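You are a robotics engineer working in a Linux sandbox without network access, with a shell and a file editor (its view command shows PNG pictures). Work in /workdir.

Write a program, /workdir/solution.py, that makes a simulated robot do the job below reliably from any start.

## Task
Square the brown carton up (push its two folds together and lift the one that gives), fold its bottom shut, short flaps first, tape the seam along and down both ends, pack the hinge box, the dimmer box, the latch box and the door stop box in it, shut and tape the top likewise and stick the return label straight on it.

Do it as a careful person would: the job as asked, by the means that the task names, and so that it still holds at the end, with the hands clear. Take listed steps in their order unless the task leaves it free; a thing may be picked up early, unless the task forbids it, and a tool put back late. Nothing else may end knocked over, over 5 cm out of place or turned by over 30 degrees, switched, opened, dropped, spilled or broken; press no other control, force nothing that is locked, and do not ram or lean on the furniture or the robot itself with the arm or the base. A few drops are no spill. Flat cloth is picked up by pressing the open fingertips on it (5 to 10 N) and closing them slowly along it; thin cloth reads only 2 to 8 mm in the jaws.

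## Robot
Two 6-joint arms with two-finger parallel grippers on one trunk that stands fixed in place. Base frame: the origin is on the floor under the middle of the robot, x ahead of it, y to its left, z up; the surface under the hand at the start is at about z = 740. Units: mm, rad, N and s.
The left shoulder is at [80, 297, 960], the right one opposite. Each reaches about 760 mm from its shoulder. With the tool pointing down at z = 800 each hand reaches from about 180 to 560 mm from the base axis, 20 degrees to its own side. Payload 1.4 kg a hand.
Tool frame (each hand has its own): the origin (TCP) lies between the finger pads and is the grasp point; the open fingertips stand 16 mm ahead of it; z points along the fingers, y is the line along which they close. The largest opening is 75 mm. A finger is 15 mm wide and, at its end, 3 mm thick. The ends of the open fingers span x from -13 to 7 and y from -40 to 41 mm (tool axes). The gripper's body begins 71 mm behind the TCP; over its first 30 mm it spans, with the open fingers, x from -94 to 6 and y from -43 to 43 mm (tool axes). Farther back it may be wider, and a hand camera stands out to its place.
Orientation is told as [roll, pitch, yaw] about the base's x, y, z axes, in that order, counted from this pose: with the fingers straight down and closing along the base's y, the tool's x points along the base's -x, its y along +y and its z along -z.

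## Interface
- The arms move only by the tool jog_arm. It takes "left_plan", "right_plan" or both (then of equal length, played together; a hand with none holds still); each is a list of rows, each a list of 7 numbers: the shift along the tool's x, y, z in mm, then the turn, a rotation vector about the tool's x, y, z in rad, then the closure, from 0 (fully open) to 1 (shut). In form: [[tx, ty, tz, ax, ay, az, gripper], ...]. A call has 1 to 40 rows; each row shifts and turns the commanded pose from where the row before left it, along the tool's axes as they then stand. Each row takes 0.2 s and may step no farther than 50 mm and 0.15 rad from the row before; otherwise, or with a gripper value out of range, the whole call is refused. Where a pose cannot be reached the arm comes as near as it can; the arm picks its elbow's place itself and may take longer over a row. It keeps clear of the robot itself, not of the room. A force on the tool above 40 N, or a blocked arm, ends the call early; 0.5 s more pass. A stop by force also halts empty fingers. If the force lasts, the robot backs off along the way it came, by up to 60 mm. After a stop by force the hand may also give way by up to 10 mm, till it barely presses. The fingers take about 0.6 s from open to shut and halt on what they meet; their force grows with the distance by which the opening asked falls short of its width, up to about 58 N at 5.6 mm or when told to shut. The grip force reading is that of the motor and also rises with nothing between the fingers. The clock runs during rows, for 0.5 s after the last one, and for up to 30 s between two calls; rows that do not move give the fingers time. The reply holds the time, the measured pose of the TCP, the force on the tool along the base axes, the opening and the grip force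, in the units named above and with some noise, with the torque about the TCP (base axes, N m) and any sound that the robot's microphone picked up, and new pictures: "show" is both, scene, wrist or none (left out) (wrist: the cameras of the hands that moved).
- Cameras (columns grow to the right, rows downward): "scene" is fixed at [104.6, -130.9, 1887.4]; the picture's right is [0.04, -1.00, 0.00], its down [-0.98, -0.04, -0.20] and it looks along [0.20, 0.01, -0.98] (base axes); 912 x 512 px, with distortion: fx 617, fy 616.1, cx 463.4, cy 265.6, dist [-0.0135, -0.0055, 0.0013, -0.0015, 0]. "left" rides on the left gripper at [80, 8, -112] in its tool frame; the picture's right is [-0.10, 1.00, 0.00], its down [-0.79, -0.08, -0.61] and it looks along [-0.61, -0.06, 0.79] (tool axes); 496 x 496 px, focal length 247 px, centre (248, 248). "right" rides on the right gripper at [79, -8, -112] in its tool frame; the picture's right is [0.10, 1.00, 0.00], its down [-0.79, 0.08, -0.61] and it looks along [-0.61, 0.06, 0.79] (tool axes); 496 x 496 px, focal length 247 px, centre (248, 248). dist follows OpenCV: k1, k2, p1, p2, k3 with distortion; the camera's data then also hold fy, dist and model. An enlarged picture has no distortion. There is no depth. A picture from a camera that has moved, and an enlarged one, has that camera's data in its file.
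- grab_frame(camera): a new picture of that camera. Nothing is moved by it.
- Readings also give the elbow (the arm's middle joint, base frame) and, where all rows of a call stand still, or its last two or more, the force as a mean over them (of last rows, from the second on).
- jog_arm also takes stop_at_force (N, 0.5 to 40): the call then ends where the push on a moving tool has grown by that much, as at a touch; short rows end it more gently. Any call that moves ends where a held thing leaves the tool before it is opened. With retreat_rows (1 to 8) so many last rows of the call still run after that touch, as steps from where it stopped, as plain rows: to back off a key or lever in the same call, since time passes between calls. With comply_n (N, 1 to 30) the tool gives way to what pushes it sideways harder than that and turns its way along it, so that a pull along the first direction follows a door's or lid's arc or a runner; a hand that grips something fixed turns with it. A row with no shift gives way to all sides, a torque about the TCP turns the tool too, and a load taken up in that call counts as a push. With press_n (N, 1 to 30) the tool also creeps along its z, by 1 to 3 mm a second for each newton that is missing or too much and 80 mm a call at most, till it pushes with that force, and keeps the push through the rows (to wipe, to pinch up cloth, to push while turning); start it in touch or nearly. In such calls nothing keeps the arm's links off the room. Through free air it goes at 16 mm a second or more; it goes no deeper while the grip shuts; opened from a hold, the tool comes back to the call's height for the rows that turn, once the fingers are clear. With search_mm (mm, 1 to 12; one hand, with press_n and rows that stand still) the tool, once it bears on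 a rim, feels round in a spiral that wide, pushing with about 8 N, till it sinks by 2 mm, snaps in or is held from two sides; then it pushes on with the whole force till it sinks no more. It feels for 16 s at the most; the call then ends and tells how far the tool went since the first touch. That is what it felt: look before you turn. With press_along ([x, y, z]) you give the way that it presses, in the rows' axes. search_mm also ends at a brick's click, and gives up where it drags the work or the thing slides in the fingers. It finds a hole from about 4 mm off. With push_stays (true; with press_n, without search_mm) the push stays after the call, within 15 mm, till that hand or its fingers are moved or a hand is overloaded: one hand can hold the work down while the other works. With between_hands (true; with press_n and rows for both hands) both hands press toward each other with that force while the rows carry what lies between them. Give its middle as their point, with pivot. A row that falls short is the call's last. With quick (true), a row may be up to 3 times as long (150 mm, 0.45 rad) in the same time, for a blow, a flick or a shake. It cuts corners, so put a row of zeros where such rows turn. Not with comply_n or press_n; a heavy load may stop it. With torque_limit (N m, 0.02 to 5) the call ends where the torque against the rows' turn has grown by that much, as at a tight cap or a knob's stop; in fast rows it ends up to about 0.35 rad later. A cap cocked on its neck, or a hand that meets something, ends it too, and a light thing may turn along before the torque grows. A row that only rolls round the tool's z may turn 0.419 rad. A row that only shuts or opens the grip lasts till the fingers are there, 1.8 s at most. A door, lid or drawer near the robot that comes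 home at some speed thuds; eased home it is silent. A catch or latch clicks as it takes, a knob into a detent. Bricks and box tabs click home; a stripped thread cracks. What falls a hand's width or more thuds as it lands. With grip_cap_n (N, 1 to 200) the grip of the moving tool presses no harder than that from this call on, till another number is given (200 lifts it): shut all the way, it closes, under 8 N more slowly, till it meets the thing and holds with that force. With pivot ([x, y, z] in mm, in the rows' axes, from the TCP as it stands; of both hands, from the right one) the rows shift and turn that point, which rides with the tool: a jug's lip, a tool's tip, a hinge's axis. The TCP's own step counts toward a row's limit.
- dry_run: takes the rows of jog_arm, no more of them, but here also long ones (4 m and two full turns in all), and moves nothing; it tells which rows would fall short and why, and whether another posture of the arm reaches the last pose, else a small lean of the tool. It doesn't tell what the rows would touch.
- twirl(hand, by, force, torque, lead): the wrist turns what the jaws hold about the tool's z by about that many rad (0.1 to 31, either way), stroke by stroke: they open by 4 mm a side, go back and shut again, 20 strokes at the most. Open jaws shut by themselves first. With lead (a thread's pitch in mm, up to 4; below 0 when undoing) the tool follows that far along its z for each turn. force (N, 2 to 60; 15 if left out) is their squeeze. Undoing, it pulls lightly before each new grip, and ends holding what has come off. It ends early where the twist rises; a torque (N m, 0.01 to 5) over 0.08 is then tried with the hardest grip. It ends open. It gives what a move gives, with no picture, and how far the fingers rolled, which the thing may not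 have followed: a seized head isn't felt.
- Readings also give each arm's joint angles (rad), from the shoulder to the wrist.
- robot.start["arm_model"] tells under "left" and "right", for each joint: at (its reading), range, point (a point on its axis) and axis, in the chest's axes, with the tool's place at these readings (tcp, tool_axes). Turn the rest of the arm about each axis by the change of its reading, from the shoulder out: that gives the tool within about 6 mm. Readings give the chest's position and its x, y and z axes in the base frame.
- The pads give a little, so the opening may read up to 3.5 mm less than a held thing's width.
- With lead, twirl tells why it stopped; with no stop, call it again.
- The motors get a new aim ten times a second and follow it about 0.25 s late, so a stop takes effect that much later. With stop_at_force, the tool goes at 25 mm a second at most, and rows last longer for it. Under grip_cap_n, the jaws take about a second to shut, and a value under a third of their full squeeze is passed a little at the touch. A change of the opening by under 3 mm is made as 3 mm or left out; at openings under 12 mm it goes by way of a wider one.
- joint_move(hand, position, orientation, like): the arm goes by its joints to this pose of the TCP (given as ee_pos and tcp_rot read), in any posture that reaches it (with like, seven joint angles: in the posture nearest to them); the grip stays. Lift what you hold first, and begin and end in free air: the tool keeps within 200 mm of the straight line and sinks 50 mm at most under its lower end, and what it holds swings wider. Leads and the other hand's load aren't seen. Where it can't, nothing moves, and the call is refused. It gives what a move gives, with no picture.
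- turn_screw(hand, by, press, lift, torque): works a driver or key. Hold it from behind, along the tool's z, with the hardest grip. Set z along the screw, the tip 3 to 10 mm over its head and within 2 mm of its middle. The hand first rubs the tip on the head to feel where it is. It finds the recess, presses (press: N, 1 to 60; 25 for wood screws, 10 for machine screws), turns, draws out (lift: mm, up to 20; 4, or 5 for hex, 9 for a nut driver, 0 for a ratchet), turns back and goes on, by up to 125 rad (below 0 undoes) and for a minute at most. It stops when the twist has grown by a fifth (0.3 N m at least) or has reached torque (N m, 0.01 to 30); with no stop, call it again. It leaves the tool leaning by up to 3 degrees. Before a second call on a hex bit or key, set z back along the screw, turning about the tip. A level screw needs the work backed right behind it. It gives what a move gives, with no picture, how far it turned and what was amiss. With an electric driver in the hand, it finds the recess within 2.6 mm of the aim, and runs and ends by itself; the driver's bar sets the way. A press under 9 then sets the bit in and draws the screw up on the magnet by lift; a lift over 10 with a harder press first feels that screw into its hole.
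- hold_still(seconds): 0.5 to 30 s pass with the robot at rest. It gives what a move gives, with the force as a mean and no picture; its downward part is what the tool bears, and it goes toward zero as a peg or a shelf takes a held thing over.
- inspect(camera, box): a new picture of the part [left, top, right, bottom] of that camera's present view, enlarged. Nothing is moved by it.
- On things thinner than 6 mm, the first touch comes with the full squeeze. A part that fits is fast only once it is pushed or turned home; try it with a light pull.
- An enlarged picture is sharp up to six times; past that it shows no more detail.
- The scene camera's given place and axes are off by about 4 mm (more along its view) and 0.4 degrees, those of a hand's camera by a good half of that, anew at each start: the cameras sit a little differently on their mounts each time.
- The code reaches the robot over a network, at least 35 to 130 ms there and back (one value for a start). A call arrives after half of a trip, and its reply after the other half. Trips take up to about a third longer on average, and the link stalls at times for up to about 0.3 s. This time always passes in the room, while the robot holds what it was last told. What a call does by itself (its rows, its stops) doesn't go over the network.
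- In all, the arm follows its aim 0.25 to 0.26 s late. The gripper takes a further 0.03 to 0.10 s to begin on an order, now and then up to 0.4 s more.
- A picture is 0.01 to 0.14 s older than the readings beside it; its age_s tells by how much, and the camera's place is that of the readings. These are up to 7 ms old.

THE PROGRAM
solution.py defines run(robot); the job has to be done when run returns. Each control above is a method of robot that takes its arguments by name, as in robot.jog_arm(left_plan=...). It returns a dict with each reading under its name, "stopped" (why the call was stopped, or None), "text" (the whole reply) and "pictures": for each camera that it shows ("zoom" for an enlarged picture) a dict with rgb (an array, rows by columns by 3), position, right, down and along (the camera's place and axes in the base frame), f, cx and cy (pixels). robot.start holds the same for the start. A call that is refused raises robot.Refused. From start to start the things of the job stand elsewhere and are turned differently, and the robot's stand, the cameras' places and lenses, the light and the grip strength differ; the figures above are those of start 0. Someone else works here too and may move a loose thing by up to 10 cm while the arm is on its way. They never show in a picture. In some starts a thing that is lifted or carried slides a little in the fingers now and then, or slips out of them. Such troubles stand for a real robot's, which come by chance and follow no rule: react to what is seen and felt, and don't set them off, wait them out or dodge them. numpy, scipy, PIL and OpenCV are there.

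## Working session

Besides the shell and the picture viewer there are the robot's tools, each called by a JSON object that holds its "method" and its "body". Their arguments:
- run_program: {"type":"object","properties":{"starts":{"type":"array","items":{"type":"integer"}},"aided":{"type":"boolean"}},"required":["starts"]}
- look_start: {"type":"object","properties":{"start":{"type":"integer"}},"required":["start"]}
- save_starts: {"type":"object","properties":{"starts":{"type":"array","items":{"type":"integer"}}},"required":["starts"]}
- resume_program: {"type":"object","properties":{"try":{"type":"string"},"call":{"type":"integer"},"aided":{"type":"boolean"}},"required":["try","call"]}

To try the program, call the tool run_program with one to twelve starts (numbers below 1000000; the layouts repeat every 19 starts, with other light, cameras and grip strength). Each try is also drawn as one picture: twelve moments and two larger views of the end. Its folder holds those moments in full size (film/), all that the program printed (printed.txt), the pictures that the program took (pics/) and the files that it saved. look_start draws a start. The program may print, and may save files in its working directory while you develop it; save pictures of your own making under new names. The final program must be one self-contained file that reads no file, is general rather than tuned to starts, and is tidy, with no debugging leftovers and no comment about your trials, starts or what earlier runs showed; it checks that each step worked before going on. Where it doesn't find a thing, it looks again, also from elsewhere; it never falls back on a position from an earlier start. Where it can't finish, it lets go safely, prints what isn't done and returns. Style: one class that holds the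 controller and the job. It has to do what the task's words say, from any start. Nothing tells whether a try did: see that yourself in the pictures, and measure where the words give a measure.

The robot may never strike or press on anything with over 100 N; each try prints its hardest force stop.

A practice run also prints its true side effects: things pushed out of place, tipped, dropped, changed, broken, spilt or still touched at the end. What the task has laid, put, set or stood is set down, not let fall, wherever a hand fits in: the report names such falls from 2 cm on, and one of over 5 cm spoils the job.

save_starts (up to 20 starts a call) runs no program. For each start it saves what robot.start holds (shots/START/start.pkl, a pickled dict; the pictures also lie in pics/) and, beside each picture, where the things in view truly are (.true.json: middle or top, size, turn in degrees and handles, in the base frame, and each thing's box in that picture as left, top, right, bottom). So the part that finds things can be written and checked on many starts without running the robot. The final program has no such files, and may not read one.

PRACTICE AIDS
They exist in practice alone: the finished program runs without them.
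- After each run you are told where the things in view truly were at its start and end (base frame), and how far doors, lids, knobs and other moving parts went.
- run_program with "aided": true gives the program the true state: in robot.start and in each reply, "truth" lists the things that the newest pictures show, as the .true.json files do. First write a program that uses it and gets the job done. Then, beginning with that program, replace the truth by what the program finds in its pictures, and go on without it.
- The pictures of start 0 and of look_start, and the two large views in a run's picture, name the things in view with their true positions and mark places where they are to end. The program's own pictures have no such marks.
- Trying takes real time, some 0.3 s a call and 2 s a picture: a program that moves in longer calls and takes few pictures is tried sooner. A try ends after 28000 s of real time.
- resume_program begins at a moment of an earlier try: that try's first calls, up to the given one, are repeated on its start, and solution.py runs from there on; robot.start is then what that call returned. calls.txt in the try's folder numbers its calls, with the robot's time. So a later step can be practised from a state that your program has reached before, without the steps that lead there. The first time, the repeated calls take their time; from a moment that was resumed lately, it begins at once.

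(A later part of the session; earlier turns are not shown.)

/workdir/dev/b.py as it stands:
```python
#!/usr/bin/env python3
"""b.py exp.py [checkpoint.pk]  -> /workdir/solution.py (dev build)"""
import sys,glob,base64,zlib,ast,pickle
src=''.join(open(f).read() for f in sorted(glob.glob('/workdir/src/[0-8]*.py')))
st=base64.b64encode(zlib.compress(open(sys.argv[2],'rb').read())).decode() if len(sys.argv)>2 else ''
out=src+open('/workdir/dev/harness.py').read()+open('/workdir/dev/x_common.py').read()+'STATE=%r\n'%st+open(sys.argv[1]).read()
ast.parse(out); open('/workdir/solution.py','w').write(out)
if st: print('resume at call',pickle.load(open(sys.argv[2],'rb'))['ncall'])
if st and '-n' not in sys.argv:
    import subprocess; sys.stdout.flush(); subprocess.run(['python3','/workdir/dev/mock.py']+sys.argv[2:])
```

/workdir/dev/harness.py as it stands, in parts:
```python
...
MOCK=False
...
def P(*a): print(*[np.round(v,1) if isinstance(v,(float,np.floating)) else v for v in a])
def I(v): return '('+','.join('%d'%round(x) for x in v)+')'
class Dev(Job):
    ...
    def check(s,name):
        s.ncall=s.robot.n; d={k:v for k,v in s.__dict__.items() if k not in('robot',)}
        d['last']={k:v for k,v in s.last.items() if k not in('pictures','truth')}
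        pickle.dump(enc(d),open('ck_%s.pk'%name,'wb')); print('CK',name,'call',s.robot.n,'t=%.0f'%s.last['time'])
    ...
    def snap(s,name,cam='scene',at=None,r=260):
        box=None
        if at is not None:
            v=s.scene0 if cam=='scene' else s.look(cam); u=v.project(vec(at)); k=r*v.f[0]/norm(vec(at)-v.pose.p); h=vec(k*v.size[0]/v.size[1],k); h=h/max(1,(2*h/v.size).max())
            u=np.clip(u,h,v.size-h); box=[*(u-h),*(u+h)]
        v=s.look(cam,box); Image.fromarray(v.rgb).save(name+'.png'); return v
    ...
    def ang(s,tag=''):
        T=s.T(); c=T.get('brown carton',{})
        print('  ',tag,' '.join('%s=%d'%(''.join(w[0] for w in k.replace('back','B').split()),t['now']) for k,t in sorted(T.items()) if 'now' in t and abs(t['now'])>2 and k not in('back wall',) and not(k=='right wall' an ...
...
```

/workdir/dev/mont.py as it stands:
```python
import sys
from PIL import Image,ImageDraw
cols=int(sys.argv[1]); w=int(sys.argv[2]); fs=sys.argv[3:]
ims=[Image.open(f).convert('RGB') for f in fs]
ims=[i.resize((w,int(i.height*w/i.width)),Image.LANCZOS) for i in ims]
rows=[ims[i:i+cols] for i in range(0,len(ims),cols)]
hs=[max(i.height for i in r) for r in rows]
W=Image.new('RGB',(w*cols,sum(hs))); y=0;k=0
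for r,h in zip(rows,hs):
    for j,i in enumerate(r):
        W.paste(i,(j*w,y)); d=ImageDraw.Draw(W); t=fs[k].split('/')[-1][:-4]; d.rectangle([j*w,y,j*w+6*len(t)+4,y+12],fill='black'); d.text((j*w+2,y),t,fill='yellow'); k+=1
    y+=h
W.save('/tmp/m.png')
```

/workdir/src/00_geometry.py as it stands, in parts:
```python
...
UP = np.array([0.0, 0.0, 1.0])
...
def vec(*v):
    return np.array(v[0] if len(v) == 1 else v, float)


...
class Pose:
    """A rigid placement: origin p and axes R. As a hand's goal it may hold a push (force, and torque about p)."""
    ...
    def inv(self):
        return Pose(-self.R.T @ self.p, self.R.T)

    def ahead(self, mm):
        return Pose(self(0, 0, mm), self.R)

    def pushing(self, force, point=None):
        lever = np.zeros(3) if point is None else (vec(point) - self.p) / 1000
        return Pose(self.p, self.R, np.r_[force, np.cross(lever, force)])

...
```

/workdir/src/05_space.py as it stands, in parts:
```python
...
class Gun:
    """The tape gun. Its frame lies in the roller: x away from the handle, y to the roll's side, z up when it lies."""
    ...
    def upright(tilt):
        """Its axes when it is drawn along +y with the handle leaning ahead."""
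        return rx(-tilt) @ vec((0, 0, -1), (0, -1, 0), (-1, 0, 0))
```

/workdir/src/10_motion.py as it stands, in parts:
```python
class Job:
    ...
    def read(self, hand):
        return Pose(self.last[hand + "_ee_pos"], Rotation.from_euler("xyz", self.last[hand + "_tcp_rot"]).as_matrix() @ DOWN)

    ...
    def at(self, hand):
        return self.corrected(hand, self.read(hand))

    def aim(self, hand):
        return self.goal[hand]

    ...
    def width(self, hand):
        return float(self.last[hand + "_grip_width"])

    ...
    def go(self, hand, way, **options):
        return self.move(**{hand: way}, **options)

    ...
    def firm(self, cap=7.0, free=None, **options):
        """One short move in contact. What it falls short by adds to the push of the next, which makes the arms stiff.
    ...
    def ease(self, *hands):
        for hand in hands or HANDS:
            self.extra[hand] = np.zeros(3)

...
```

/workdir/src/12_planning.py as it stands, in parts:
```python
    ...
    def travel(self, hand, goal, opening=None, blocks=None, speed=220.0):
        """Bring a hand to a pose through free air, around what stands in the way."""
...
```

```bash
cd /workdir && cat > dev/e14.py <<'EOF'
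def run(robot):
    s=Dev(robot); c=s.carton; s.verbose=0; s.robot.n-=1; C=c.pose; s.point['right']=s.hold.inv().p
    assert s.width("right")>15 or MOCK
    hold=s.aim('left').ahead(0); pin=C(0,94,52)
    def st(y,z,tilt,fy=0,fz=0,free=None,snap=None):
        G=C@Pose((-11,y,z),Gun.upright(tilt)); F=C.R@vec(0,fy,fz); fr={'left':UP}
        if free is not None: fr['right']=C.R[:,free]
        s.firm(right=(G@s.hold).pushing(F,G.p),left=hold.pushing(-18*UP-0.5*F*(1,1,0),pin),free=fr,cap=8)
        g=C.inv()@s.at('right')@s.hold.inv(); P(I((y,z,tilt)),'at',I(g.p),'t%d'%np.degrees(np.arcsin(g.R[2,1])),'P',I(s.aim('right').push[:3]@C.R),'L',I(C.inv()(s.at('left')(0,0,16))),s.last.get('sound') or '')
        if snap: s.snap(snap,at=C(0,-70,40),r=130); s.ang()
        return g.p
    st(-150,5,5); st(-140,5,5); st(-136,5,5); st(-131,5,5,2,0,1); st(-130,5,5,5,0,1); st(-130,5,5,7,0,1,snap='a')
    for z in (14,23,32,40,46): st(-129,z,5,6,1,1)
    st(-129,52,5,4,1,1); st(-129,58,5,2,1,1,snap='b'); st(-128,64,5,1,1,1)
    for i in range(4):
        if st(-126,70,5,0,1,1)[2]>66: break
    st(-116,70,10); st(-108,68,15,1,0); st(-108,65,15,1,-3,2);st(-108,65,15,1,-6,2,snap='c')
    for y in (-95,-80,-60,-40,-20): st(y,65,18,2,-7,2)
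    st(0,65,18,2,-7,2,snap='d'); s.snap('dl','left')
    s.check('half')
EOF
python3 dev/b.py dev/e14.py runs/050_start8/ck_start.pk
```

```text
resume at call 231
mock: 21 s
```

{"method": "resume_program", "body": {"try": "050_start8", "call": 230, "aided": true}}

```text
start 8: the program ran to its end; ended at 288 s after 30 calls; force stops 0; side effects: returns back bottom is still touched; returns front bottom is still touched; returns gun is still touched; picture: runs/054_start8/film.png
truly, at the start (base frame, mm): brown carton middle [353.0, 120.0, 742.0], turned -89.0 degrees; hinge box middle [352.0, 436.0, 754.0], turned -103.0 degrees; brown carton inside top [308.0, 119.0, 828.0], turned -89.0 degrees; dimmer box middle [543.0, 418.0, 759.0], turned -9.0 degrees; latch box middle [405.0, 316.0, 756.0], turned 115.0 degrees; door stop box middle [550.0, 297.0, 757.0], turned -1.0 degrees; return label middle [464.0, -403.0, 815.0], turned -89.0 degrees; brown carton back bottom flap middle [262.0, -52.0, 752.0], turned to 0.0 degrees (shut 90.0, open 0.0); brown carton back wall middle [356.0, -50.0, 752.0], turned to 178.0 degrees (shut 90.0, open 0.0); brown carton front bottom flap middle [259.0, 118.0, 742.0], turned to 0.0 degrees (shut 90.0, open 0.0); brown carton left bottom flap middle [262.0, 153.0, 749.0], turned to 0.0 degrees (shut 90.0, open 0.0); brown carton back top flap middle [450.0, -48.0, 752.0], turned to 0.0 degrees (shut 90.0, open 0.0); brown carton left wall middle [352.0, 155.0, 749.0], turned to 2.0 degrees (shut 90.0, open 0.0); brown carton front top flap middle [447.0, 122.0, 742.0], turned to 0.0 degrees (shut 90.0, open 0.0); brown carton left top flap middle [442.0, 157.0, 749.0], turned to 0.0 degrees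 (shut 90.0, open 0.0); red tape gun middle [379.0, -271.0, 769.0], turned 3.0 degrees
truly, at the end (base frame, mm): brown carton middle [345.0, -67.0, 876.0], turned -54.0 degrees; hinge box middle [352.0, 436.0, 754.0], turned -103.0 degrees; brown carton inside top [415.0, -16.0, 921.0], turned -54.0 degrees; dimmer box middle [543.0, 418.0, 759.0], turned -9.0 degrees; latch box middle [405.0, 316.0, 756.0], turned 115.0 degrees; door stop box middle [550.0, 297.0, 757.0], turned -1.0 degrees; return label middle [464.0, -403.0, 815.0], turned -89.0 degrees; brown carton left bottom flap middle [370.0, 44.0, 923.0], turned to 90.0 degrees (shut 90.0, open 0.0); brown carton left wall middle [345.0, 80.0, 876.0], turned to 87.8 degrees (shut 90.0, open 0.0); red tape gun middle [414.0, -33.0, 1091.0], turned -35.0 degrees; brown carton front bottom flap middle [380.0, -41.0, 927.0], turned to 90.3 degrees (shut 90.0, open 0.0); brown carton back bottom flap middle [454.0, 5.0, 927.0], turned to 90.3 degrees (shut 90.0, open 0.0); brown carton back wall middle [489.0, 30.0, 876.0], turned to 92.2 degrees (shut 90.0, open 0.0); brown carton left top flap middle [345.0, 80.0, 787.0], turned to -0.0 degrees (shut 90.0, open 0.0); brown carton right bottom flap middle [465.0, -81.0, 923.0], turned to 90.0 degrees (shut 90.0, open 0.0); brown carton front top flap middle [346.0, -66.0, 783.0], turned to 1.6 degrees (shut 90.0, open 0.0)
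truly, parts that move: brown carton back bottom flap turns from 90 (shut) to 0 (open) degrees: 0 at the start, 0 to 90.3 on the way, 90.3 at the end; brown carton back wall turns from 90 (shut) to 0 (open) degrees: 178 at the start, 92.2 to 178 on the way, 92.2 at the end; brown carton front bottom flap turns from 90 (shut) to 0 (open) degrees: 0 at the start, 0 to 90.3 on the way, 90.3 at the end; brown carton left bottom flap turns from 90 (shut) to 0 (open) degrees: 0 at the start, 0 to 90 on the way, 90 at the end; brown carton back top flap turns from 90 (shut) to 0 (open) degrees: 0 at the start, 0 to 0 on the way, 0 at the end; brown carton left wall turns from 90 (shut) to 0 (open) degrees: 2 at the start, 2 to 87.8 on the way, 87.8 at the end; brown carton front top flap turns from 90 (shut) to 0 (open) degrees: 0 at the start, 0 to 1.7 on the way, 1.6 at the end; brown carton left top flap turns from 90 (shut) to 0 (open) degrees: 0 at the start, 0 to 0 on the way, -0 at the end
(-150,5,5) at (-21,-146,-5) t3 P (0,0,0) L (0,95,49) 
(-140,5,5) at (-15,-139,2) t4 P (0,0,0) L (0,95,49) 
(-136,5,5) at (-12,-137,3) t4 P (1,0,0) L (0,95,49) 
(-131,5,5) at (-13,-130,4) t4 P (0,2,1) L (0,94,50) 
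(-130,5,5) at (-13,-127,4) t4 P (1,5,1) L (1,93,50) 
(-130,5,5) at (-12,-124,4) t3 P (1,7,0) L (1,93,51) 
    Bbf=90 fbf=90 lbf=90 lw=87 rbf=90 (345,-67,876) -54.0
(-129,14,5) at (-11,-126,14) t3 P (1,6,1) L (1,93,51) 
(-129,23,5) at (-10,-126,24) t3 P (1,6,2) L (1,93,51) 
(-129,32,5) at (-10,-126,32) t3 P (1,6,2) L (1,93,51) 
(-129,40,5) at (-11,-126,41) t3 P (1,6,2) L (1,93,51) 
(-129,46,5) at (-11,-126,46) t3 P (1,6,2) L (1,93,51) 
(-129,52,5) at (-8,-125,59) t4 P (1,4,2) L (1,93,51) 
(-129,58,5) at (-5,-122,65) t4 P (1,2,1) L (1,94,50) 
    Bbf=90 fbf=90 lbf=90 lw=87 rbf=90 (345,-67,876) -54.0
(-128,64,5) at (-8,-121,67) t4 P (1,1,0) L (2,94,50) 
(-126,70,5) at (-13,-124,71) t4 P (1,0,0) L (2,94,50) 
(-116,70,10) at (-11,-116,68) t9 P (1,0,-1) L (1,94,50) 
(-108,68,15) at (-7,-95,69) t13 P (1,1,-1) L (1,93,51) 
(-108,65,15) at (-7,-96,68) t13 P (1,0,-4) L (1,93,50) 
(-108,65,15) at (-8,-98,67) t13 P (0,0,-7) L (2,93,50) 
    Bbf=90 fbf=90 lbf=90 lw=87 rbf=90 (345,-67,876) -54.0
(-95,65,18) at (-10,-92,66) t17 P (0,0,-8) L (2,93,51) 
(-80,65,18) at (-10,-84,66) t18 P (0,0,-8) L (1,93,51) 
(-60,65,18) at (-12,-66,67) t18 P (0,1,-8) L (2,93,51) 
(-40,65,18) at (-13,-44,67) t18 P (0,1,-8) L (2,93,51) 
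(-20,65,18) at (-12,-22,67) t18 P (0,1,-8) L (2,93,51) 
(0,65,18) at (-11,-2,67) t18 P (0,1,-8) L (2,93,51) 
    Bbf=90 fbf=90 lbf=90 lw=87 rbf=90 (345,-67,876) -54.0
CK half call 260 t=287
```

```bash
cd /workdir/runs/054_start8 && python3 ../../dev/mont.py 2 760 b.png c.png d.png dl.png
```

```text
(no output)
```

View /tmp/m.png

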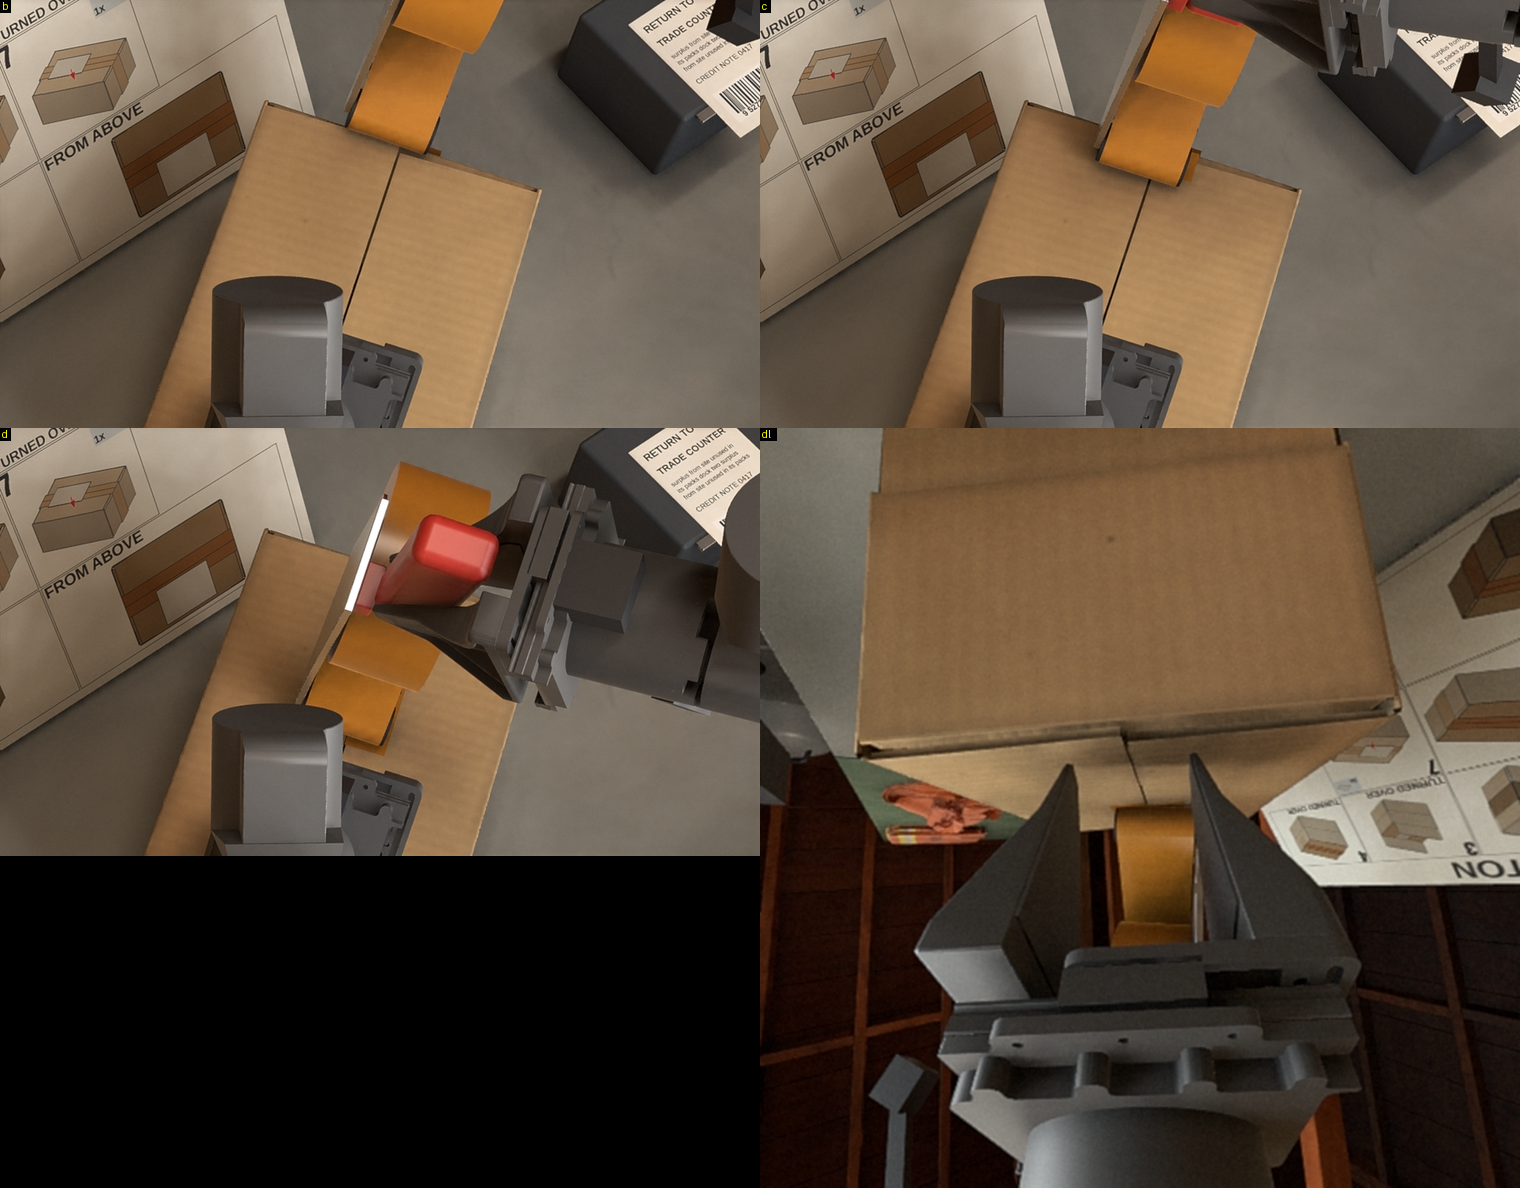

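```bash
cd /workdir && cat > dev/e15.py <<'EOF'
def run(robot):
    s=Dev(robot); c=s.carton; s.verbose=0; C=c.pose
    def st(y,z,tilt,fy=0,fz=0,free=None,snap=None,x=-15):
        G=C@Pose((x,y,z),Gun.upright(tilt)); F=C.R@vec(0,fy,fz); fr={}
        if free is not None: fr['right']=C.R[:,free]
        s.firm(right=(G@s.hold).pushing(F,G.p),free=fr,cap=8)
        g=C.inv()@s.at('right')@s.hold.inv(); P(I((y,z,tilt)),'at',I(g.p),'t%d'%np.degrees(np.arcsin(g.R[2,1])),'P',I(s.aim('right').push[:3]@C.R),s.last.get('sound') or '')
        if snap: s.snap(snap,at=C(0,0,50),r=140); s.ang()
        return g.p
    a=s.aim('left').ahead(0); s.ease('left'); s.go('left',[a,a+40*UP],speed=60); s.go('left',a+C.R@vec(30,200,40))
    st(0,65,18,1,-7,2,snap='a')
    st(0,65,35,1,-7,2); st(0,65,50,1,-5,2); st(0,65,50,1,-2,2,snap='b')
    st(20,65,50,1,-1,2); st(40,65,50,1,-1,2,snap='c')
    st(40,72,50,1); st(60,72,50,1); st(80,72,50,1,snap='d')
    st(80,65,50,1,-3,2); st(80,65,50,1,-7,2,snap='e'); st(100,65,50,1,-7,2,snap='f')
    s.check('end')
EOF
python3 dev/b.py dev/e15.py runs/054_start8/ck_half.pk
```

```text
resume at call 260
mock: 17 s
```

{"method": "resume_program", "body": {"try": "054_start8", "call": 260, "aided": true}}

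```text
start 8: the program ran to its end; ended at 307 s after 20 calls; force stops 0; side effects: none; picture: runs/055_start8/film.png
truly, at the start (base frame, mm): brown carton middle [353.0, 120.0, 742.0], turned -89.0 degrees; hinge box middle [352.0, 436.0, 754.0], turned -103.0 degrees; brown carton inside top [308.0, 119.0, 828.0], turned -89.0 degrees; dimmer box middle [543.0, 418.0, 759.0], turned -9.0 degrees; latch box middle [405.0, 316.0, 756.0], turned 115.0 degrees; door stop box middle [550.0, 297.0, 757.0], turned -1.0 degrees; return label middle [464.0, -403.0, 815.0], turned -89.0 degrees; brown carton back bottom flap middle [262.0, -52.0, 752.0], turned to 0.0 degrees (shut 90.0, open 0.0); brown carton back wall middle [356.0, -50.0, 752.0], turned to 178.0 degrees (shut 90.0, open 0.0); brown carton front bottom flap middle [259.0, 118.0, 742.0], turned to 0.0 degrees (shut 90.0, open 0.0); brown carton left bottom flap middle [262.0, 153.0, 749.0], turned to 0.0 degrees (shut 90.0, open 0.0); brown carton back top flap middle [450.0, -48.0, 752.0], turned to 0.0 degrees (shut 90.0, open 0.0); brown carton left wall middle [352.0, 155.0, 749.0], turned to 2.0 degrees (shut 90.0, open 0.0); brown carton front top flap middle [447.0, 122.0, 742.0], turned to 0.0 degrees (shut 90.0, open 0.0); brown carton left top flap middle [442.0, 157.0, 749.0], turned to 0.0 degrees (shut 90.0, open 0.0); red tape gun middle [379.0, -271.0, 769.0], turned 3.0 degrees
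truly, at the end (base frame, mm): brown carton middle [353.0, -74.0, 876.0], turned -54.0 degrees; hinge box middle [352.0, 436.0, 754.0], turned -103.0 degrees; brown carton inside top [424.0, -24.0, 921.0], turned -54.0 degrees; dimmer box middle [543.0, 418.0, 759.0], turned -9.0 degrees; latch box middle [405.0, 316.0, 756.0], turned 115.0 degrees; door stop box middle [550.0, 297.0, 757.0], turned -1.0 degrees; return label middle [464.0, -403.0, 815.0], turned -89.0 degrees; brown carton left bottom flap middle [378.0, 37.0, 924.0], turned to 88.9 degrees (shut 90.0, open 0.0); brown carton left wall middle [355.0, 73.0, 876.0], turned to 87.7 degrees (shut 90.0, open 0.0); brown carton front bottom flap middle [381.0, -54.0, 953.0], turned to 53.3 degrees (shut 90.0, open 0.0); brown carton back bottom flap middle [470.0, 1.0, 953.0], turned to 53.3 degrees (shut 90.0, open 0.0); brown carton left top flap middle [355.0, 73.0, 787.0], turned to -0.0 degrees (shut 90.0, open 0.0); brown carton back wall middle [498.0, 21.0, 876.0], turned to 92.3 degrees (shut 90.0, open 0.0); brown carton right bottom flap middle [473.0, -90.0, 924.0], turned to 88.9 degrees (shut 90.0, open 0.0); brown carton back top flap middle [497.0, 21.0, 783.0], turned to 1.7 degrees (shut 90.0, open 0.0); brown carton right wall middle [497.0, -125.0, 876.0], turned to 87.7 degrees (shut 90.0, open 0.0)
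truly, parts that move: brown carton back bottom flap turns from 90 (shut) to 0 (open) degrees: 0 at the start, 0 to 74.4 on the way, 53.3 at the end; brown carton back wall turns from 90 (shut) to 0 (open) degrees: 178 at the start, 92.3 to 178 on the way, 92.3 at the end; brown carton front bottom flap turns from 90 (shut) to 0 (open) degrees: 0 at the start, 0 to 76.6 on the way, 53.3 at the end; brown carton left bottom flap turns from 90 (shut) to 0 (open) degrees: 0 at the start, 0 to 89.4 on the way, 88.9 at the end; brown carton back top flap turns from 90 (shut) to 0 (open) degrees: 0 at the start, 0 to 1.7 on the way, 1.7 at the end; brown carton left wall turns from 90 (shut) to 0 (open) degrees: 2 at the start, 2 to 87.7 on the way, 87.7 at the end; brown carton front top flap turns from 90 (shut) to 0 (open) degrees: 0 at the start, 0 to 1.2 on the way, 1.2 at the end; brown carton left top flap turns from 90 (shut) to 0 (open) degrees: 0 at the start, 0 to 0 on the way, -0 at the end
(0,65,18) at (-47,0,27) t18 P (0,0,-8) 
    Bbf=53 fbf=53 lbf=88 lw=87 rbf=88 (353,-74,876) -54.0
(0,65,35) at (3,22,60) t31 P (7,-1,-8) 
(0,65,50) at (2,18,59) t46 P (4,-1,-6) 
(0,65,50) at (-3,3,71) t49 P (3,-2,-3) 
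    Bbf=53 fbf=53 lbf=88 lw=87 rbf=88 (353,-74,876) -54.0
(20,65,50) at (-9,20,74) t48 P (1,0,-2) 
(40,65,50) at (-14,41,71) t49 P (-1,0,-2) 
    Bbf=53 fbf=53 lbf=88 lw=87 rbf=88 (353,-74,876) -54.0
(40,72,50) at (-14,37,80) t49 P (-1,0,-1) 
(60,72,50) at (-14,60,78) t49 P (-1,0,-2) 
(80,72,50) at (-15,79,75) t49 P (-1,0,-2) 
    Bbf=53 fbf=53 lbf=88 lw=87 rbf=88 (353,-74,876) -54.0
(80,65,50) at (-16,87,50) t47 P (-1,0,-6) 
(80,65,50) at (-20,94,31) t46 P (0,-1,-10) 
    Bbf=53 fbf=53 lbf=88 lw=87 rbf=88 (353,-74,876) -54.0
(100,65,50) at (-15,103,34) t47 P (3,-3,-10) 
    Bbf=53 fbf=53 lbf=88 lw=87 rbf=88 (353,-74,876) -54.0
CK end call 280 t=307
```

```bash
cd /workdir/runs/055_start8 && python3 ../../dev/mont.py 2 700 a.png c.png; cut -c1-420 log.txt | head -3; tail -35 calls.txt | head -20 | cut -c1-160
```

```text
#261 jog_arm {'left_plan': 14} | time: 291.3 left_ee_pos: [380.1, 47.2, 1063.2] left_tcp_rot: [0.124, -1.06, -1.047] left_force: [0.1, -0.5, -4.9] left_ft_torque: [-0.08, -0.11, -0.04] left_grip_width: 44.2 left_grasp_force: 0.1 left_joint angles: [0.576, -0.185, 0.0, 1.995, 0.29, 1.285, -0.234] left_elbow: [36.0, 315.0, 1219.9] right_ee_pos: [386.4, -6.7, 1095.7] right_tcp_rot: [-0.836, -1.033, 1.435] right_force: [
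#262 jog_arm {'left_plan': 7} | time: 293.3 left_ee_pos: [303.4, 218.5, 1004.8] left_tcp_rot: [0.14, -1.081, -1.065] left_force: [2.0, -1.3, 1.1] left_ft_torque: [0.05, -0.01, 0.11] left_grip_width: 44.4 left_grasp_force: 0.1 left_joint angles: [-0.099, -0.658, 0.0, 2.45, 0.557, 0.728, -0.71] left_elbow: [-80.8, 286.0, 1168.8] right_ee_pos: [386.4, -6.8, 1095.7] right_tcp_rot: [-0.836, -1.033, 1.435] right_force: [1.
#263 jog_arm {'right_plan': 1} | time: 294.0 left_ee_pos: [303.4, 218.5, 1004.9] left_tcp_rot: [0.14, -1.08, -1.066] left_force: [1.3, -1.1, 0.2] left_ft_torque: [0.02, 0.01, 0.04] left_grip_width: 44.4 left_grasp_force: 0.0 left_joint angles: [-0.099, -0.656, 0.0, 2.45, 0.557, 0.726, -0.71] left_elbow: [-80.8, 286.0, 1168.8] right_ee_pos: [385.6, -12.9, 1092.9] right_tcp_rot: [-0.845, -1.007, 1.431] right_force: [2.
246 276.7 s jog_arm
247 277.4 s jog_arm
248 278.6 s jog_arm
249 279.6 s jog_arm
250 280.5 s jog_arm
251 281.5 s jog_arm
252 281.6 s inspect
253 282.8 s jog_arm
254 283.7 s jog_arm
255 284.7 s jog_arm
256 285.7 s jog_arm
257 286.6 s jog_arm
258 287.6 s jog_arm
259 287.6 s inspect
260 288.0 s grab_frame
261 291.3 s jog_arm
262 293.3 s jog_arm
263 294.0 s jog_arm
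264 294.1 s inspect
265 295.9 s jog_arm
```

View /tmp/m.png

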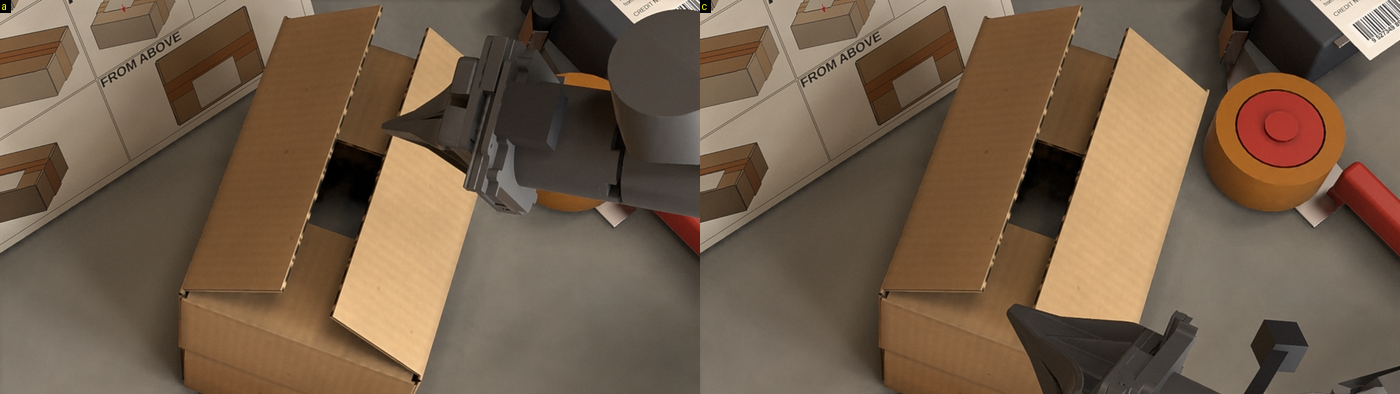

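```bash
cd /workdir && cat > dev/e15.py <<'EOF'
def run(robot):
    s=Dev(robot); c=s.carton; s.verbose=0; s.robot.n-=1; C=c.pose; s.point['right']=s.hold.inv().p
    assert s.width("right")>15 or MOCK
    hold=s.aim('left').ahead(0); pin=C(0,94,52); L=[1]
    def st(y,z,tilt,fy=0,fz=0,free=None,snap=None,x=-15):
        G=C@Pose((x,y,z),Gun.upright(tilt)); F=C.R@vec(0,fy,fz); fr={'left':UP}
        if free is not None: fr['right']=C.R[:,free]
        s.firm(right=(G@s.hold).pushing(F,G.p),**(dict(left=hold.pushing(-18*UP-0.5*F*(1,1,0),pin)) if L else {}),free=fr,cap=8)
        g=C.inv()@s.at('right')@s.hold.inv()
        if not L: P(I((y,z,tilt)),'at',I(g.p),'t%d'%np.degrees(np.arcsin(g.R[2,1])),'P',I(s.aim('right').push[:3]@C.R),s.last.get('sound') or '')
        if snap: s.snap(snap,at=C(0,0,50),r=140); s.ang()
        return g.p
    st(-150,5,5); st(-140,5,5); st(-136,5,5); st(-131,5,5,2,0,1); st(-130,5,5,5,0,1); st(-130,5,5,7,0,1)
    for z in (14,23,32,40,46): st(-129,z,5,6,1,1)
    st(-129,52,5,4,1,1); st(-129,58,5,2,1,1); st(-128,64,5,1,1,1)
    for i in range(4):
        if st(-126,70,5,0,1,1)[2]>66: break
    st(-116,70,10); st(-110,68,15,0,0); st(-108,65,15,0,-3,2);st(-108,65,15,1,-6,2)
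    for y in (-95,-80,-60,-40,-20,0): st(y,65,18,2,-7,2)
    L.pop()
    a=s.aim('left').ahead(0); s.ease('left'); s.go('left',[a,a+40*UP],speed=60); s.go('left',a+C.R@vec(30,200,40))
    st(0,65,18,1,-7,2,snap='a')
    st(0,65,35,1,-7,2); st(0,65,50,1,-5,2); st(0,65,50,1,-2,2,snap='b')
    st(20,65,50,1,-1,2); st(40,65,50,1,-1,2,snap='c')
    st(40,72,50,1); st(60,72,50,1); st(80,72,50,1,snap='d')
    st(80,65,50,1,-3,2); st(80,65,50,1,-7,2,snap='e'); st(100,65,50,1,-7,2,snap='f')
    s.check('end')
EOF
python3 dev/b.py dev/e15.py runs/050_start8/ck_start.pk
```

```text
resume at call 231
mock: 39 s
```

{"method": "resume_program", "body": {"try": "050_start8", "call": 230, "aided": true}}

```text
start 8: the program ran to its end; ended at 306 s after 45 calls; force stops 0; side effects: returns gun is still touched; picture: runs/056_start8/film.png
truly, at the start (base frame, mm): brown carton middle [353.0, 120.0, 742.0], turned -89.0 degrees; hinge box middle [352.0, 436.0, 754.0], turned -103.0 degrees; brown carton inside top [308.0, 119.0, 828.0], turned -89.0 degrees; dimmer box middle [543.0, 418.0, 759.0], turned -9.0 degrees; latch box middle [405.0, 316.0, 756.0], turned 115.0 degrees; door stop box middle [550.0, 297.0, 757.0], turned -1.0 degrees; return label middle [464.0, -403.0, 815.0], turned -89.0 degrees; brown carton back bottom flap middle [262.0, -52.0, 752.0], turned to 0.0 degrees (shut 90.0, open 0.0); brown carton back wall middle [356.0, -50.0, 752.0], turned to 178.0 degrees (shut 90.0, open 0.0); brown carton front bottom flap middle [259.0, 118.0, 742.0], turned to 0.0 degrees (shut 90.0, open 0.0); brown carton left bottom flap middle [262.0, 153.0, 749.0], turned to 0.0 degrees (shut 90.0, open 0.0); brown carton back top flap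 middle [450.0, -48.0, 752.0], turned to 0.0 degrees (shut 90.0, open 0.0); brown carton left wall middle [352.0, 155.0, 749.0], turned to 2.0 degrees (shut 90.0, open 0.0); brown carton front top flap middle [447.0, 122.0, 742.0], turned to 0.0 degrees (shut 90.0, open 0.0); brown carton left top flap middle [442.0, 157.0, 749.0], turned to 0.0 degrees (shut 90.0, open 0.0); red tape gun middle [379.0, -271.0, 769.0], turned 3.0 degrees
truly, at the end (base frame, mm): brown carton middle [345.0, -67.0, 876.0], turned -54.0 degrees; hinge box middle [352.0, 436.0, 754.0], turned -103.0 degrees; brown carton inside top [415.0, -16.0, 921.0], turned -54.0 degrees; dimmer box middle [543.0, 418.0, 759.0], turned -9.0 degrees; latch box middle [405.0, 316.0, 756.0], turned 115.0 degrees; door stop box middle [550.0, 297.0, 757.0], turned -1.0 degrees; return label middle [464.0, -403.0, 815.0], turned -89.0 degrees; red tape gun middle [309.0, 105.0, 1066.0], turned -47.0 degrees; brown carton left bottom flap middle [369.0, 44.0, 923.0], turned to 90.0 degrees (shut 90.0, open 0.0); brown carton left wall middle [345.0, 80.0, 876.0], turned to 87.8 degrees (shut 90.0, open 0.0); brown carton front bottom flap middle [380.0, -41.0, 927.0], turned to 90.3 degrees (shut 90.0, open 0.0); brown carton left top flap middle [345.0, 80.0, 787.0], turned to -0.0 degrees (shut 90.0, open 0.0); brown carton back bottom flap middle [454.0, 5.0, 927.0], turned to 90.2 degrees (shut 90.0, open 0.0); brown carton back wall middle [489.0, 30.0, 876.0], turned to 92.2 degrees (shut 90.0, open 0.0); brown carton right bottom flap middle [465.0, -81.0, 923.0], turned to 90.0 degrees (shut 90.0, open 0.0); brown carton back top flap middle [488.0, 30.0, 783.0], turned to 1.4 degrees (shut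 90.0, open 0.0)
truly, parts that move: brown carton back bottom flap turns from 90 (shut) to 0 (open) degrees: 0 at the start, 0 to 90.3 on the way, 90.2 at the end; brown carton back wall turns from 90 (shut) to 0 (open) degrees: 178 at the start, 92.2 to 178 on the way, 92.2 at the end; brown carton front bottom flap turns from 90 (shut) to 0 (open) degrees: 0 at the start, 0 to 90.3 on the way, 90.3 at the end; brown carton left bottom flap turns from 90 (shut) to 0 (open) degrees: 0 at the start, 0 to 90 on the way, 90 at the end; brown carton back top flap turns from 90 (shut) to 0 (open) degrees: 0 at the start, 0 to 1.4 on the way, 1.4 at the end; brown carton left wall turns from 90 (shut) to 0 (open) degrees: 2 at the start, 2 to 87.8 on the way, 87.8 at the end; brown carton front top flap turns from 90 (shut) to 0 (open) degrees: 0 at the start, 0 to 1.6 on the way, 1.6 at the end; brown carton left top flap turns from 90 (shut) to 0 (open) degrees: 0 at the start, 0 to 0 on the way, -0 at the end
(0,65,18) at (-14,-2,68) t18 P (0,0,-7) 
    Bbf=90 fbf=90 lbf=90 lw=87 rbf=90 (346,-67,876) -54.0
(0,65,35) at (-14,4,66) t34 P (-1,0,-7) 
(0,65,50) at (-14,2,64) t49 P (0,0,-5) 
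(0,65,50) at (-17,-2,65) t49 P (0,0,-2) 
    Bbf=90 fbf=90 lbf=90 lw=87 rbf=90 (345,-67,876) -54.0
(20,65,50) at (-19,13,65) t51 P (0,0,-1) 
(40,65,50) at (-17,36,66) t50 P (0,0,-1) 
    Bbf=90 fbf=90 lbf=90 lw=87 rbf=90 (345,-67,876) -54.0
(40,72,50) at (-17,41,67) t49 P (0,0,0) 
(60,72,50) at (-15,62,68) t49 P (0,0,0) 
(80,72,50) at (-14,82,69) t49 P (0,0,1) 
    Bbf=90 fbf=90 lbf=90 lw=87 rbf=90 (345,-67,876) -54.0
(80,65,50) at (-13,83,67) t49 P (0,0,-2) 
(80,65,50) at (-14,85,66) t49 P (0,0,-6) 
    Bbf=90 fbf=90 lbf=90 lw=87 rbf=90 (345,-67,876) -54.0
(100,65,50) at (-17,92,66) t51 P (0,0,-6) 
    Bbf=90 fbf=90 lbf=90 lw=87 rbf=90 (345,-67,876) -54.0
CK end call 275 t=306
```

```bash
cd /workdir/runs/056_start8 && python3 ../../dev/mont.py 3 560 a.png b.png c.png d.png e.png f.png
```

```text
(no output)
```

View /tmp/m.png

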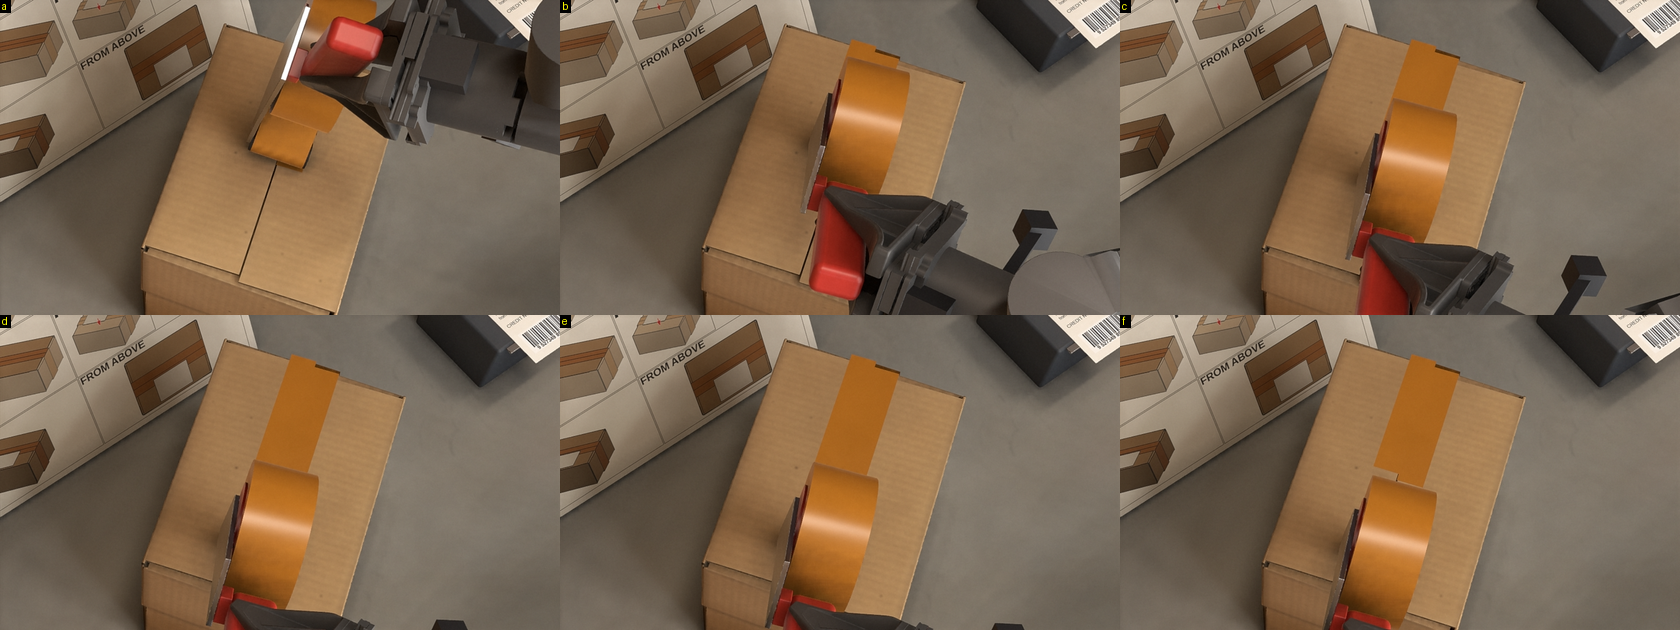

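```bash
cd /workdir && python3 - <<'EOF'
t=open('dev/e15.py').read()
i=t.index("    st(0,65,18,1,-7,2,snap='a')")
t=t[:i]+'''    st(0,65,35,1,-7,2); st(0,65,50,1,-5,2); st(0,65,50,1,-2,2)
    st(20,65,50,1,-1,2); st(40,65,50,1,-1,2)
    st(40,72,50,1); st(60,72,50,1); st(80,72,50,1)
    st(80,65,50,1,-3,2); st(80,65,50,1,-7,2); st(100,65,50,1,-7,2)
    st(100,72,50); st(100,85,50); st(110,105,50); st(140,120,50); st(180,130,50);st(220,130,50,snap='a')
    s.ease(); s.travel('right',C@Pose((-150,-330,60),Gun.upright(10))@s.hold); s.snap('b',at=C(0,0,50),r=140); s.ang()
    s.snap('r','right'); s.snap('l','left')
    s.check('end')
'''
open('dev/e15.py','w').write(t)
EOF
python3 dev/b.py dev/e15.py runs/050_start8/ck_start.pk
```

```text
resume at call 231
mock: 51 s
```

{"method": "resume_program", "body": {"try": "050_start8", "call": 230, "aided": true}}

```text
start 8: the program ran to its end; ended at 316 s after 49 calls; force stops 0; side effects: returns gun is still touched; picture: runs/057_start8/film.png
truly, at the start (base frame, mm): brown carton middle [353.0, 120.0, 742.0], turned -89.0 degrees; hinge box middle [352.0, 436.0, 754.0], turned -103.0 degrees; brown carton inside top [308.0, 119.0, 828.0], turned -89.0 degrees; dimmer box middle [543.0, 418.0, 759.0], turned -9.0 degrees; latch box middle [405.0, 316.0, 756.0], turned 115.0 degrees; door stop box middle [550.0, 297.0, 757.0], turned -1.0 degrees; return label middle [464.0, -403.0, 815.0], turned -89.0 degrees; brown carton back bottom flap middle [262.0, -52.0, 752.0], turned to 0.0 degrees (shut 90.0, open 0.0); brown carton back wall middle [356.0, -50.0, 752.0], turned to 178.0 degrees (shut 90.0, open 0.0); brown carton front bottom flap middle [259.0, 118.0, 742.0], turned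 to 0.0 degrees (shut 90.0, open 0.0); brown carton left bottom flap middle [262.0, 153.0, 749.0], turned to 0.0 degrees (shut 90.0, open 0.0); brown carton back top flap middle [450.0, -48.0, 752.0], turned to 0.0 degrees (shut 90.0, open 0.0); brown carton left wall middle [352.0, 155.0, 749.0], turned to 2.0 degrees (shut 90.0, open 0.0); brown carton front top flap middle [447.0, 122.0, 742.0], turned to 0.0 degrees (shut 90.0, open 0.0); brown carton left top flap middle [442.0, 157.0, 749.0], turned to 0.0 degrees (shut 90.0, open 0.0); red tape gun middle [379.0, -271.0, 769.0], turned 3.0 degrees
truly, at the end (base frame, mm): brown carton middle [346.0, -67.0, 876.0], turned -54.0 degrees; hinge box middle [352.0, 436.0, 754.0], turned -103.0 degrees; brown carton inside top [416.0, -15.0, 921.0], turned -54.0 degrees; dimmer box middle [543.0, 418.0, 759.0], turned -9.0 degrees; latch box middle [405.0, 316.0, 756.0], turned 115.0 degrees; door stop box middle [550.0, 297.0, 757.0], turned -1.0 degrees; return label middle [464.0, -403.0, 815.0], turned -89.0 degrees; red tape gun middle [550.0, -317.0, 1009.0], turned 40.0 degrees; brown carton left wall middle [346.0, 81.0, 876.0], turned to 87.8 degrees (shut 90.0, open 0.0); brown carton left bottom flap middle [370.0, 45.0, 923.0], turned to 90.0 degrees (shut 90.0, open 0.0); brown carton right wall middle [489.0, -116.0, 876.0], turned to 87.8 degrees (shut 90.0, open 0.0); brown carton left top flap middle [346.0, 81.0, 787.0], turned to -0.0 degrees (shut 90.0, open 0.0); brown carton right bottom flap middle [465.0, -81.0, 923.0], turned to 90.0 degrees (shut 90.0, open 0.0); label feeder middle [490.0, -403.0, 777.0], turned -89.0 degrees; brown carton back bottom flap middle [455.0, 5.0, 927.0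], turned to 90.2 degrees (shut 90.0, open 0.0); brown carton front bottom flap middle [380.0, -41.0, 927.0], turned to 90.3 degrees (shut 90.0, open 0.0)
truly, parts that move: brown carton back bottom flap turns from 90 (shut) to 0 (open) degrees: 0 at the start, 0 to 90.3 on the way, 90.2 at the end; brown carton back wall turns from 90 (shut) to 0 (open) degrees: 178 at the start, 92.2 to 178 on the way, 92.2 at the end; brown carton front bottom flap turns from 90 (shut) to 0 (open) degrees: 0 at the start, 0 to 90.3 on the way, 90.3 at the end; brown carton left bottom flap turns from 90 (shut) to 0 (open) degrees: 0 at the start, 0 to 90 on the way, 90 at the end; brown carton back top flap turns from 90 (shut) to 0 (open) degrees: 0 at the start, 0 to 1.9 on the way, 1.7 at the end; brown carton left wall turns from 90 (shut) to 0 (open) degrees: 2 at the start, 2 to 87.8 on the way, 87.8 at the end; brown carton front top flap turns from 90 (shut) to 0 (open) degrees: 0 at the start, 0 to 1.7 on the way, 1.3 at the end; brown carton left top flap turns from 90 (shut) to 0 (open) degrees: 0 at the start, 0 to 0 on the way, -0 at the end
(0,65,35) at (-14,3,66) t34 P (0,0,-7) 
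(0,65,50) at (-14,4,64) t48 P (0,0,-5) 
(0,65,50) at (-14,0,65) t49 P (0,-1,-2) 
(20,65,50) at (-18,13,65) t51 P (0,0,-1) 
(40,65,50) at (-17,36,66) t50 P (0,0,-1) 
(40,72,50) at (-17,38,67) t50 P (0,0,0) 
(60,72,50) at (-15,65,68) t49 P (0,1,0) 
(80,72,50) at (-13,81,69) t49 P (0,0,1) 
(80,65,50) at (-12,83,67) t49 P (0,0,-2) 
(80,65,50) at (-13,84,66) t49 P (0,0,-6) 
(100,65,50) at (-19,93,66) t51 P (0,0,-6) 
(100,72,50) at (-20,92,72) t51 P (0,0,1) 
(100,85,50) at (-18,96,84) t50 P (0,0,1) 
(110,105,50) at (-16,107,110) t50 P (0,0,1) 
(140,120,50) at (-14,139,120) t49 P (0,0,1) 
  [273] SHORT , approached as far as the arm can: row 3 (row 3: the arm would meet the other arm; short by 4.0 mm and 0.0 rad)
right joints allow a turn a
(180,130,50) at (-28,143,131) t52 P (0,0,0) 
  [274] SHORT , approached as far as the arm can: row 3 (row 3: the arm would meet the other arm; short by 12.0 mm and 0.017 rad)
right joints allow a tur
(220,130,50) at (-35,137,147) t55 P (0,0,0) 
    Bbf=90 fbf=90 lbf=90 lw=87 (346,-67,876) -54.0
    Bbf=90 fbf=90 lbf=90 lw=87 rbf=90 (346,-67,876) -54.0
CK end call 279 t=315
```

```bash
cd /workdir/runs/057_start8 && python3 ../../dev/mont.py 2 640 a.png b.png r.png l.png
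```

```text
(no output)
```

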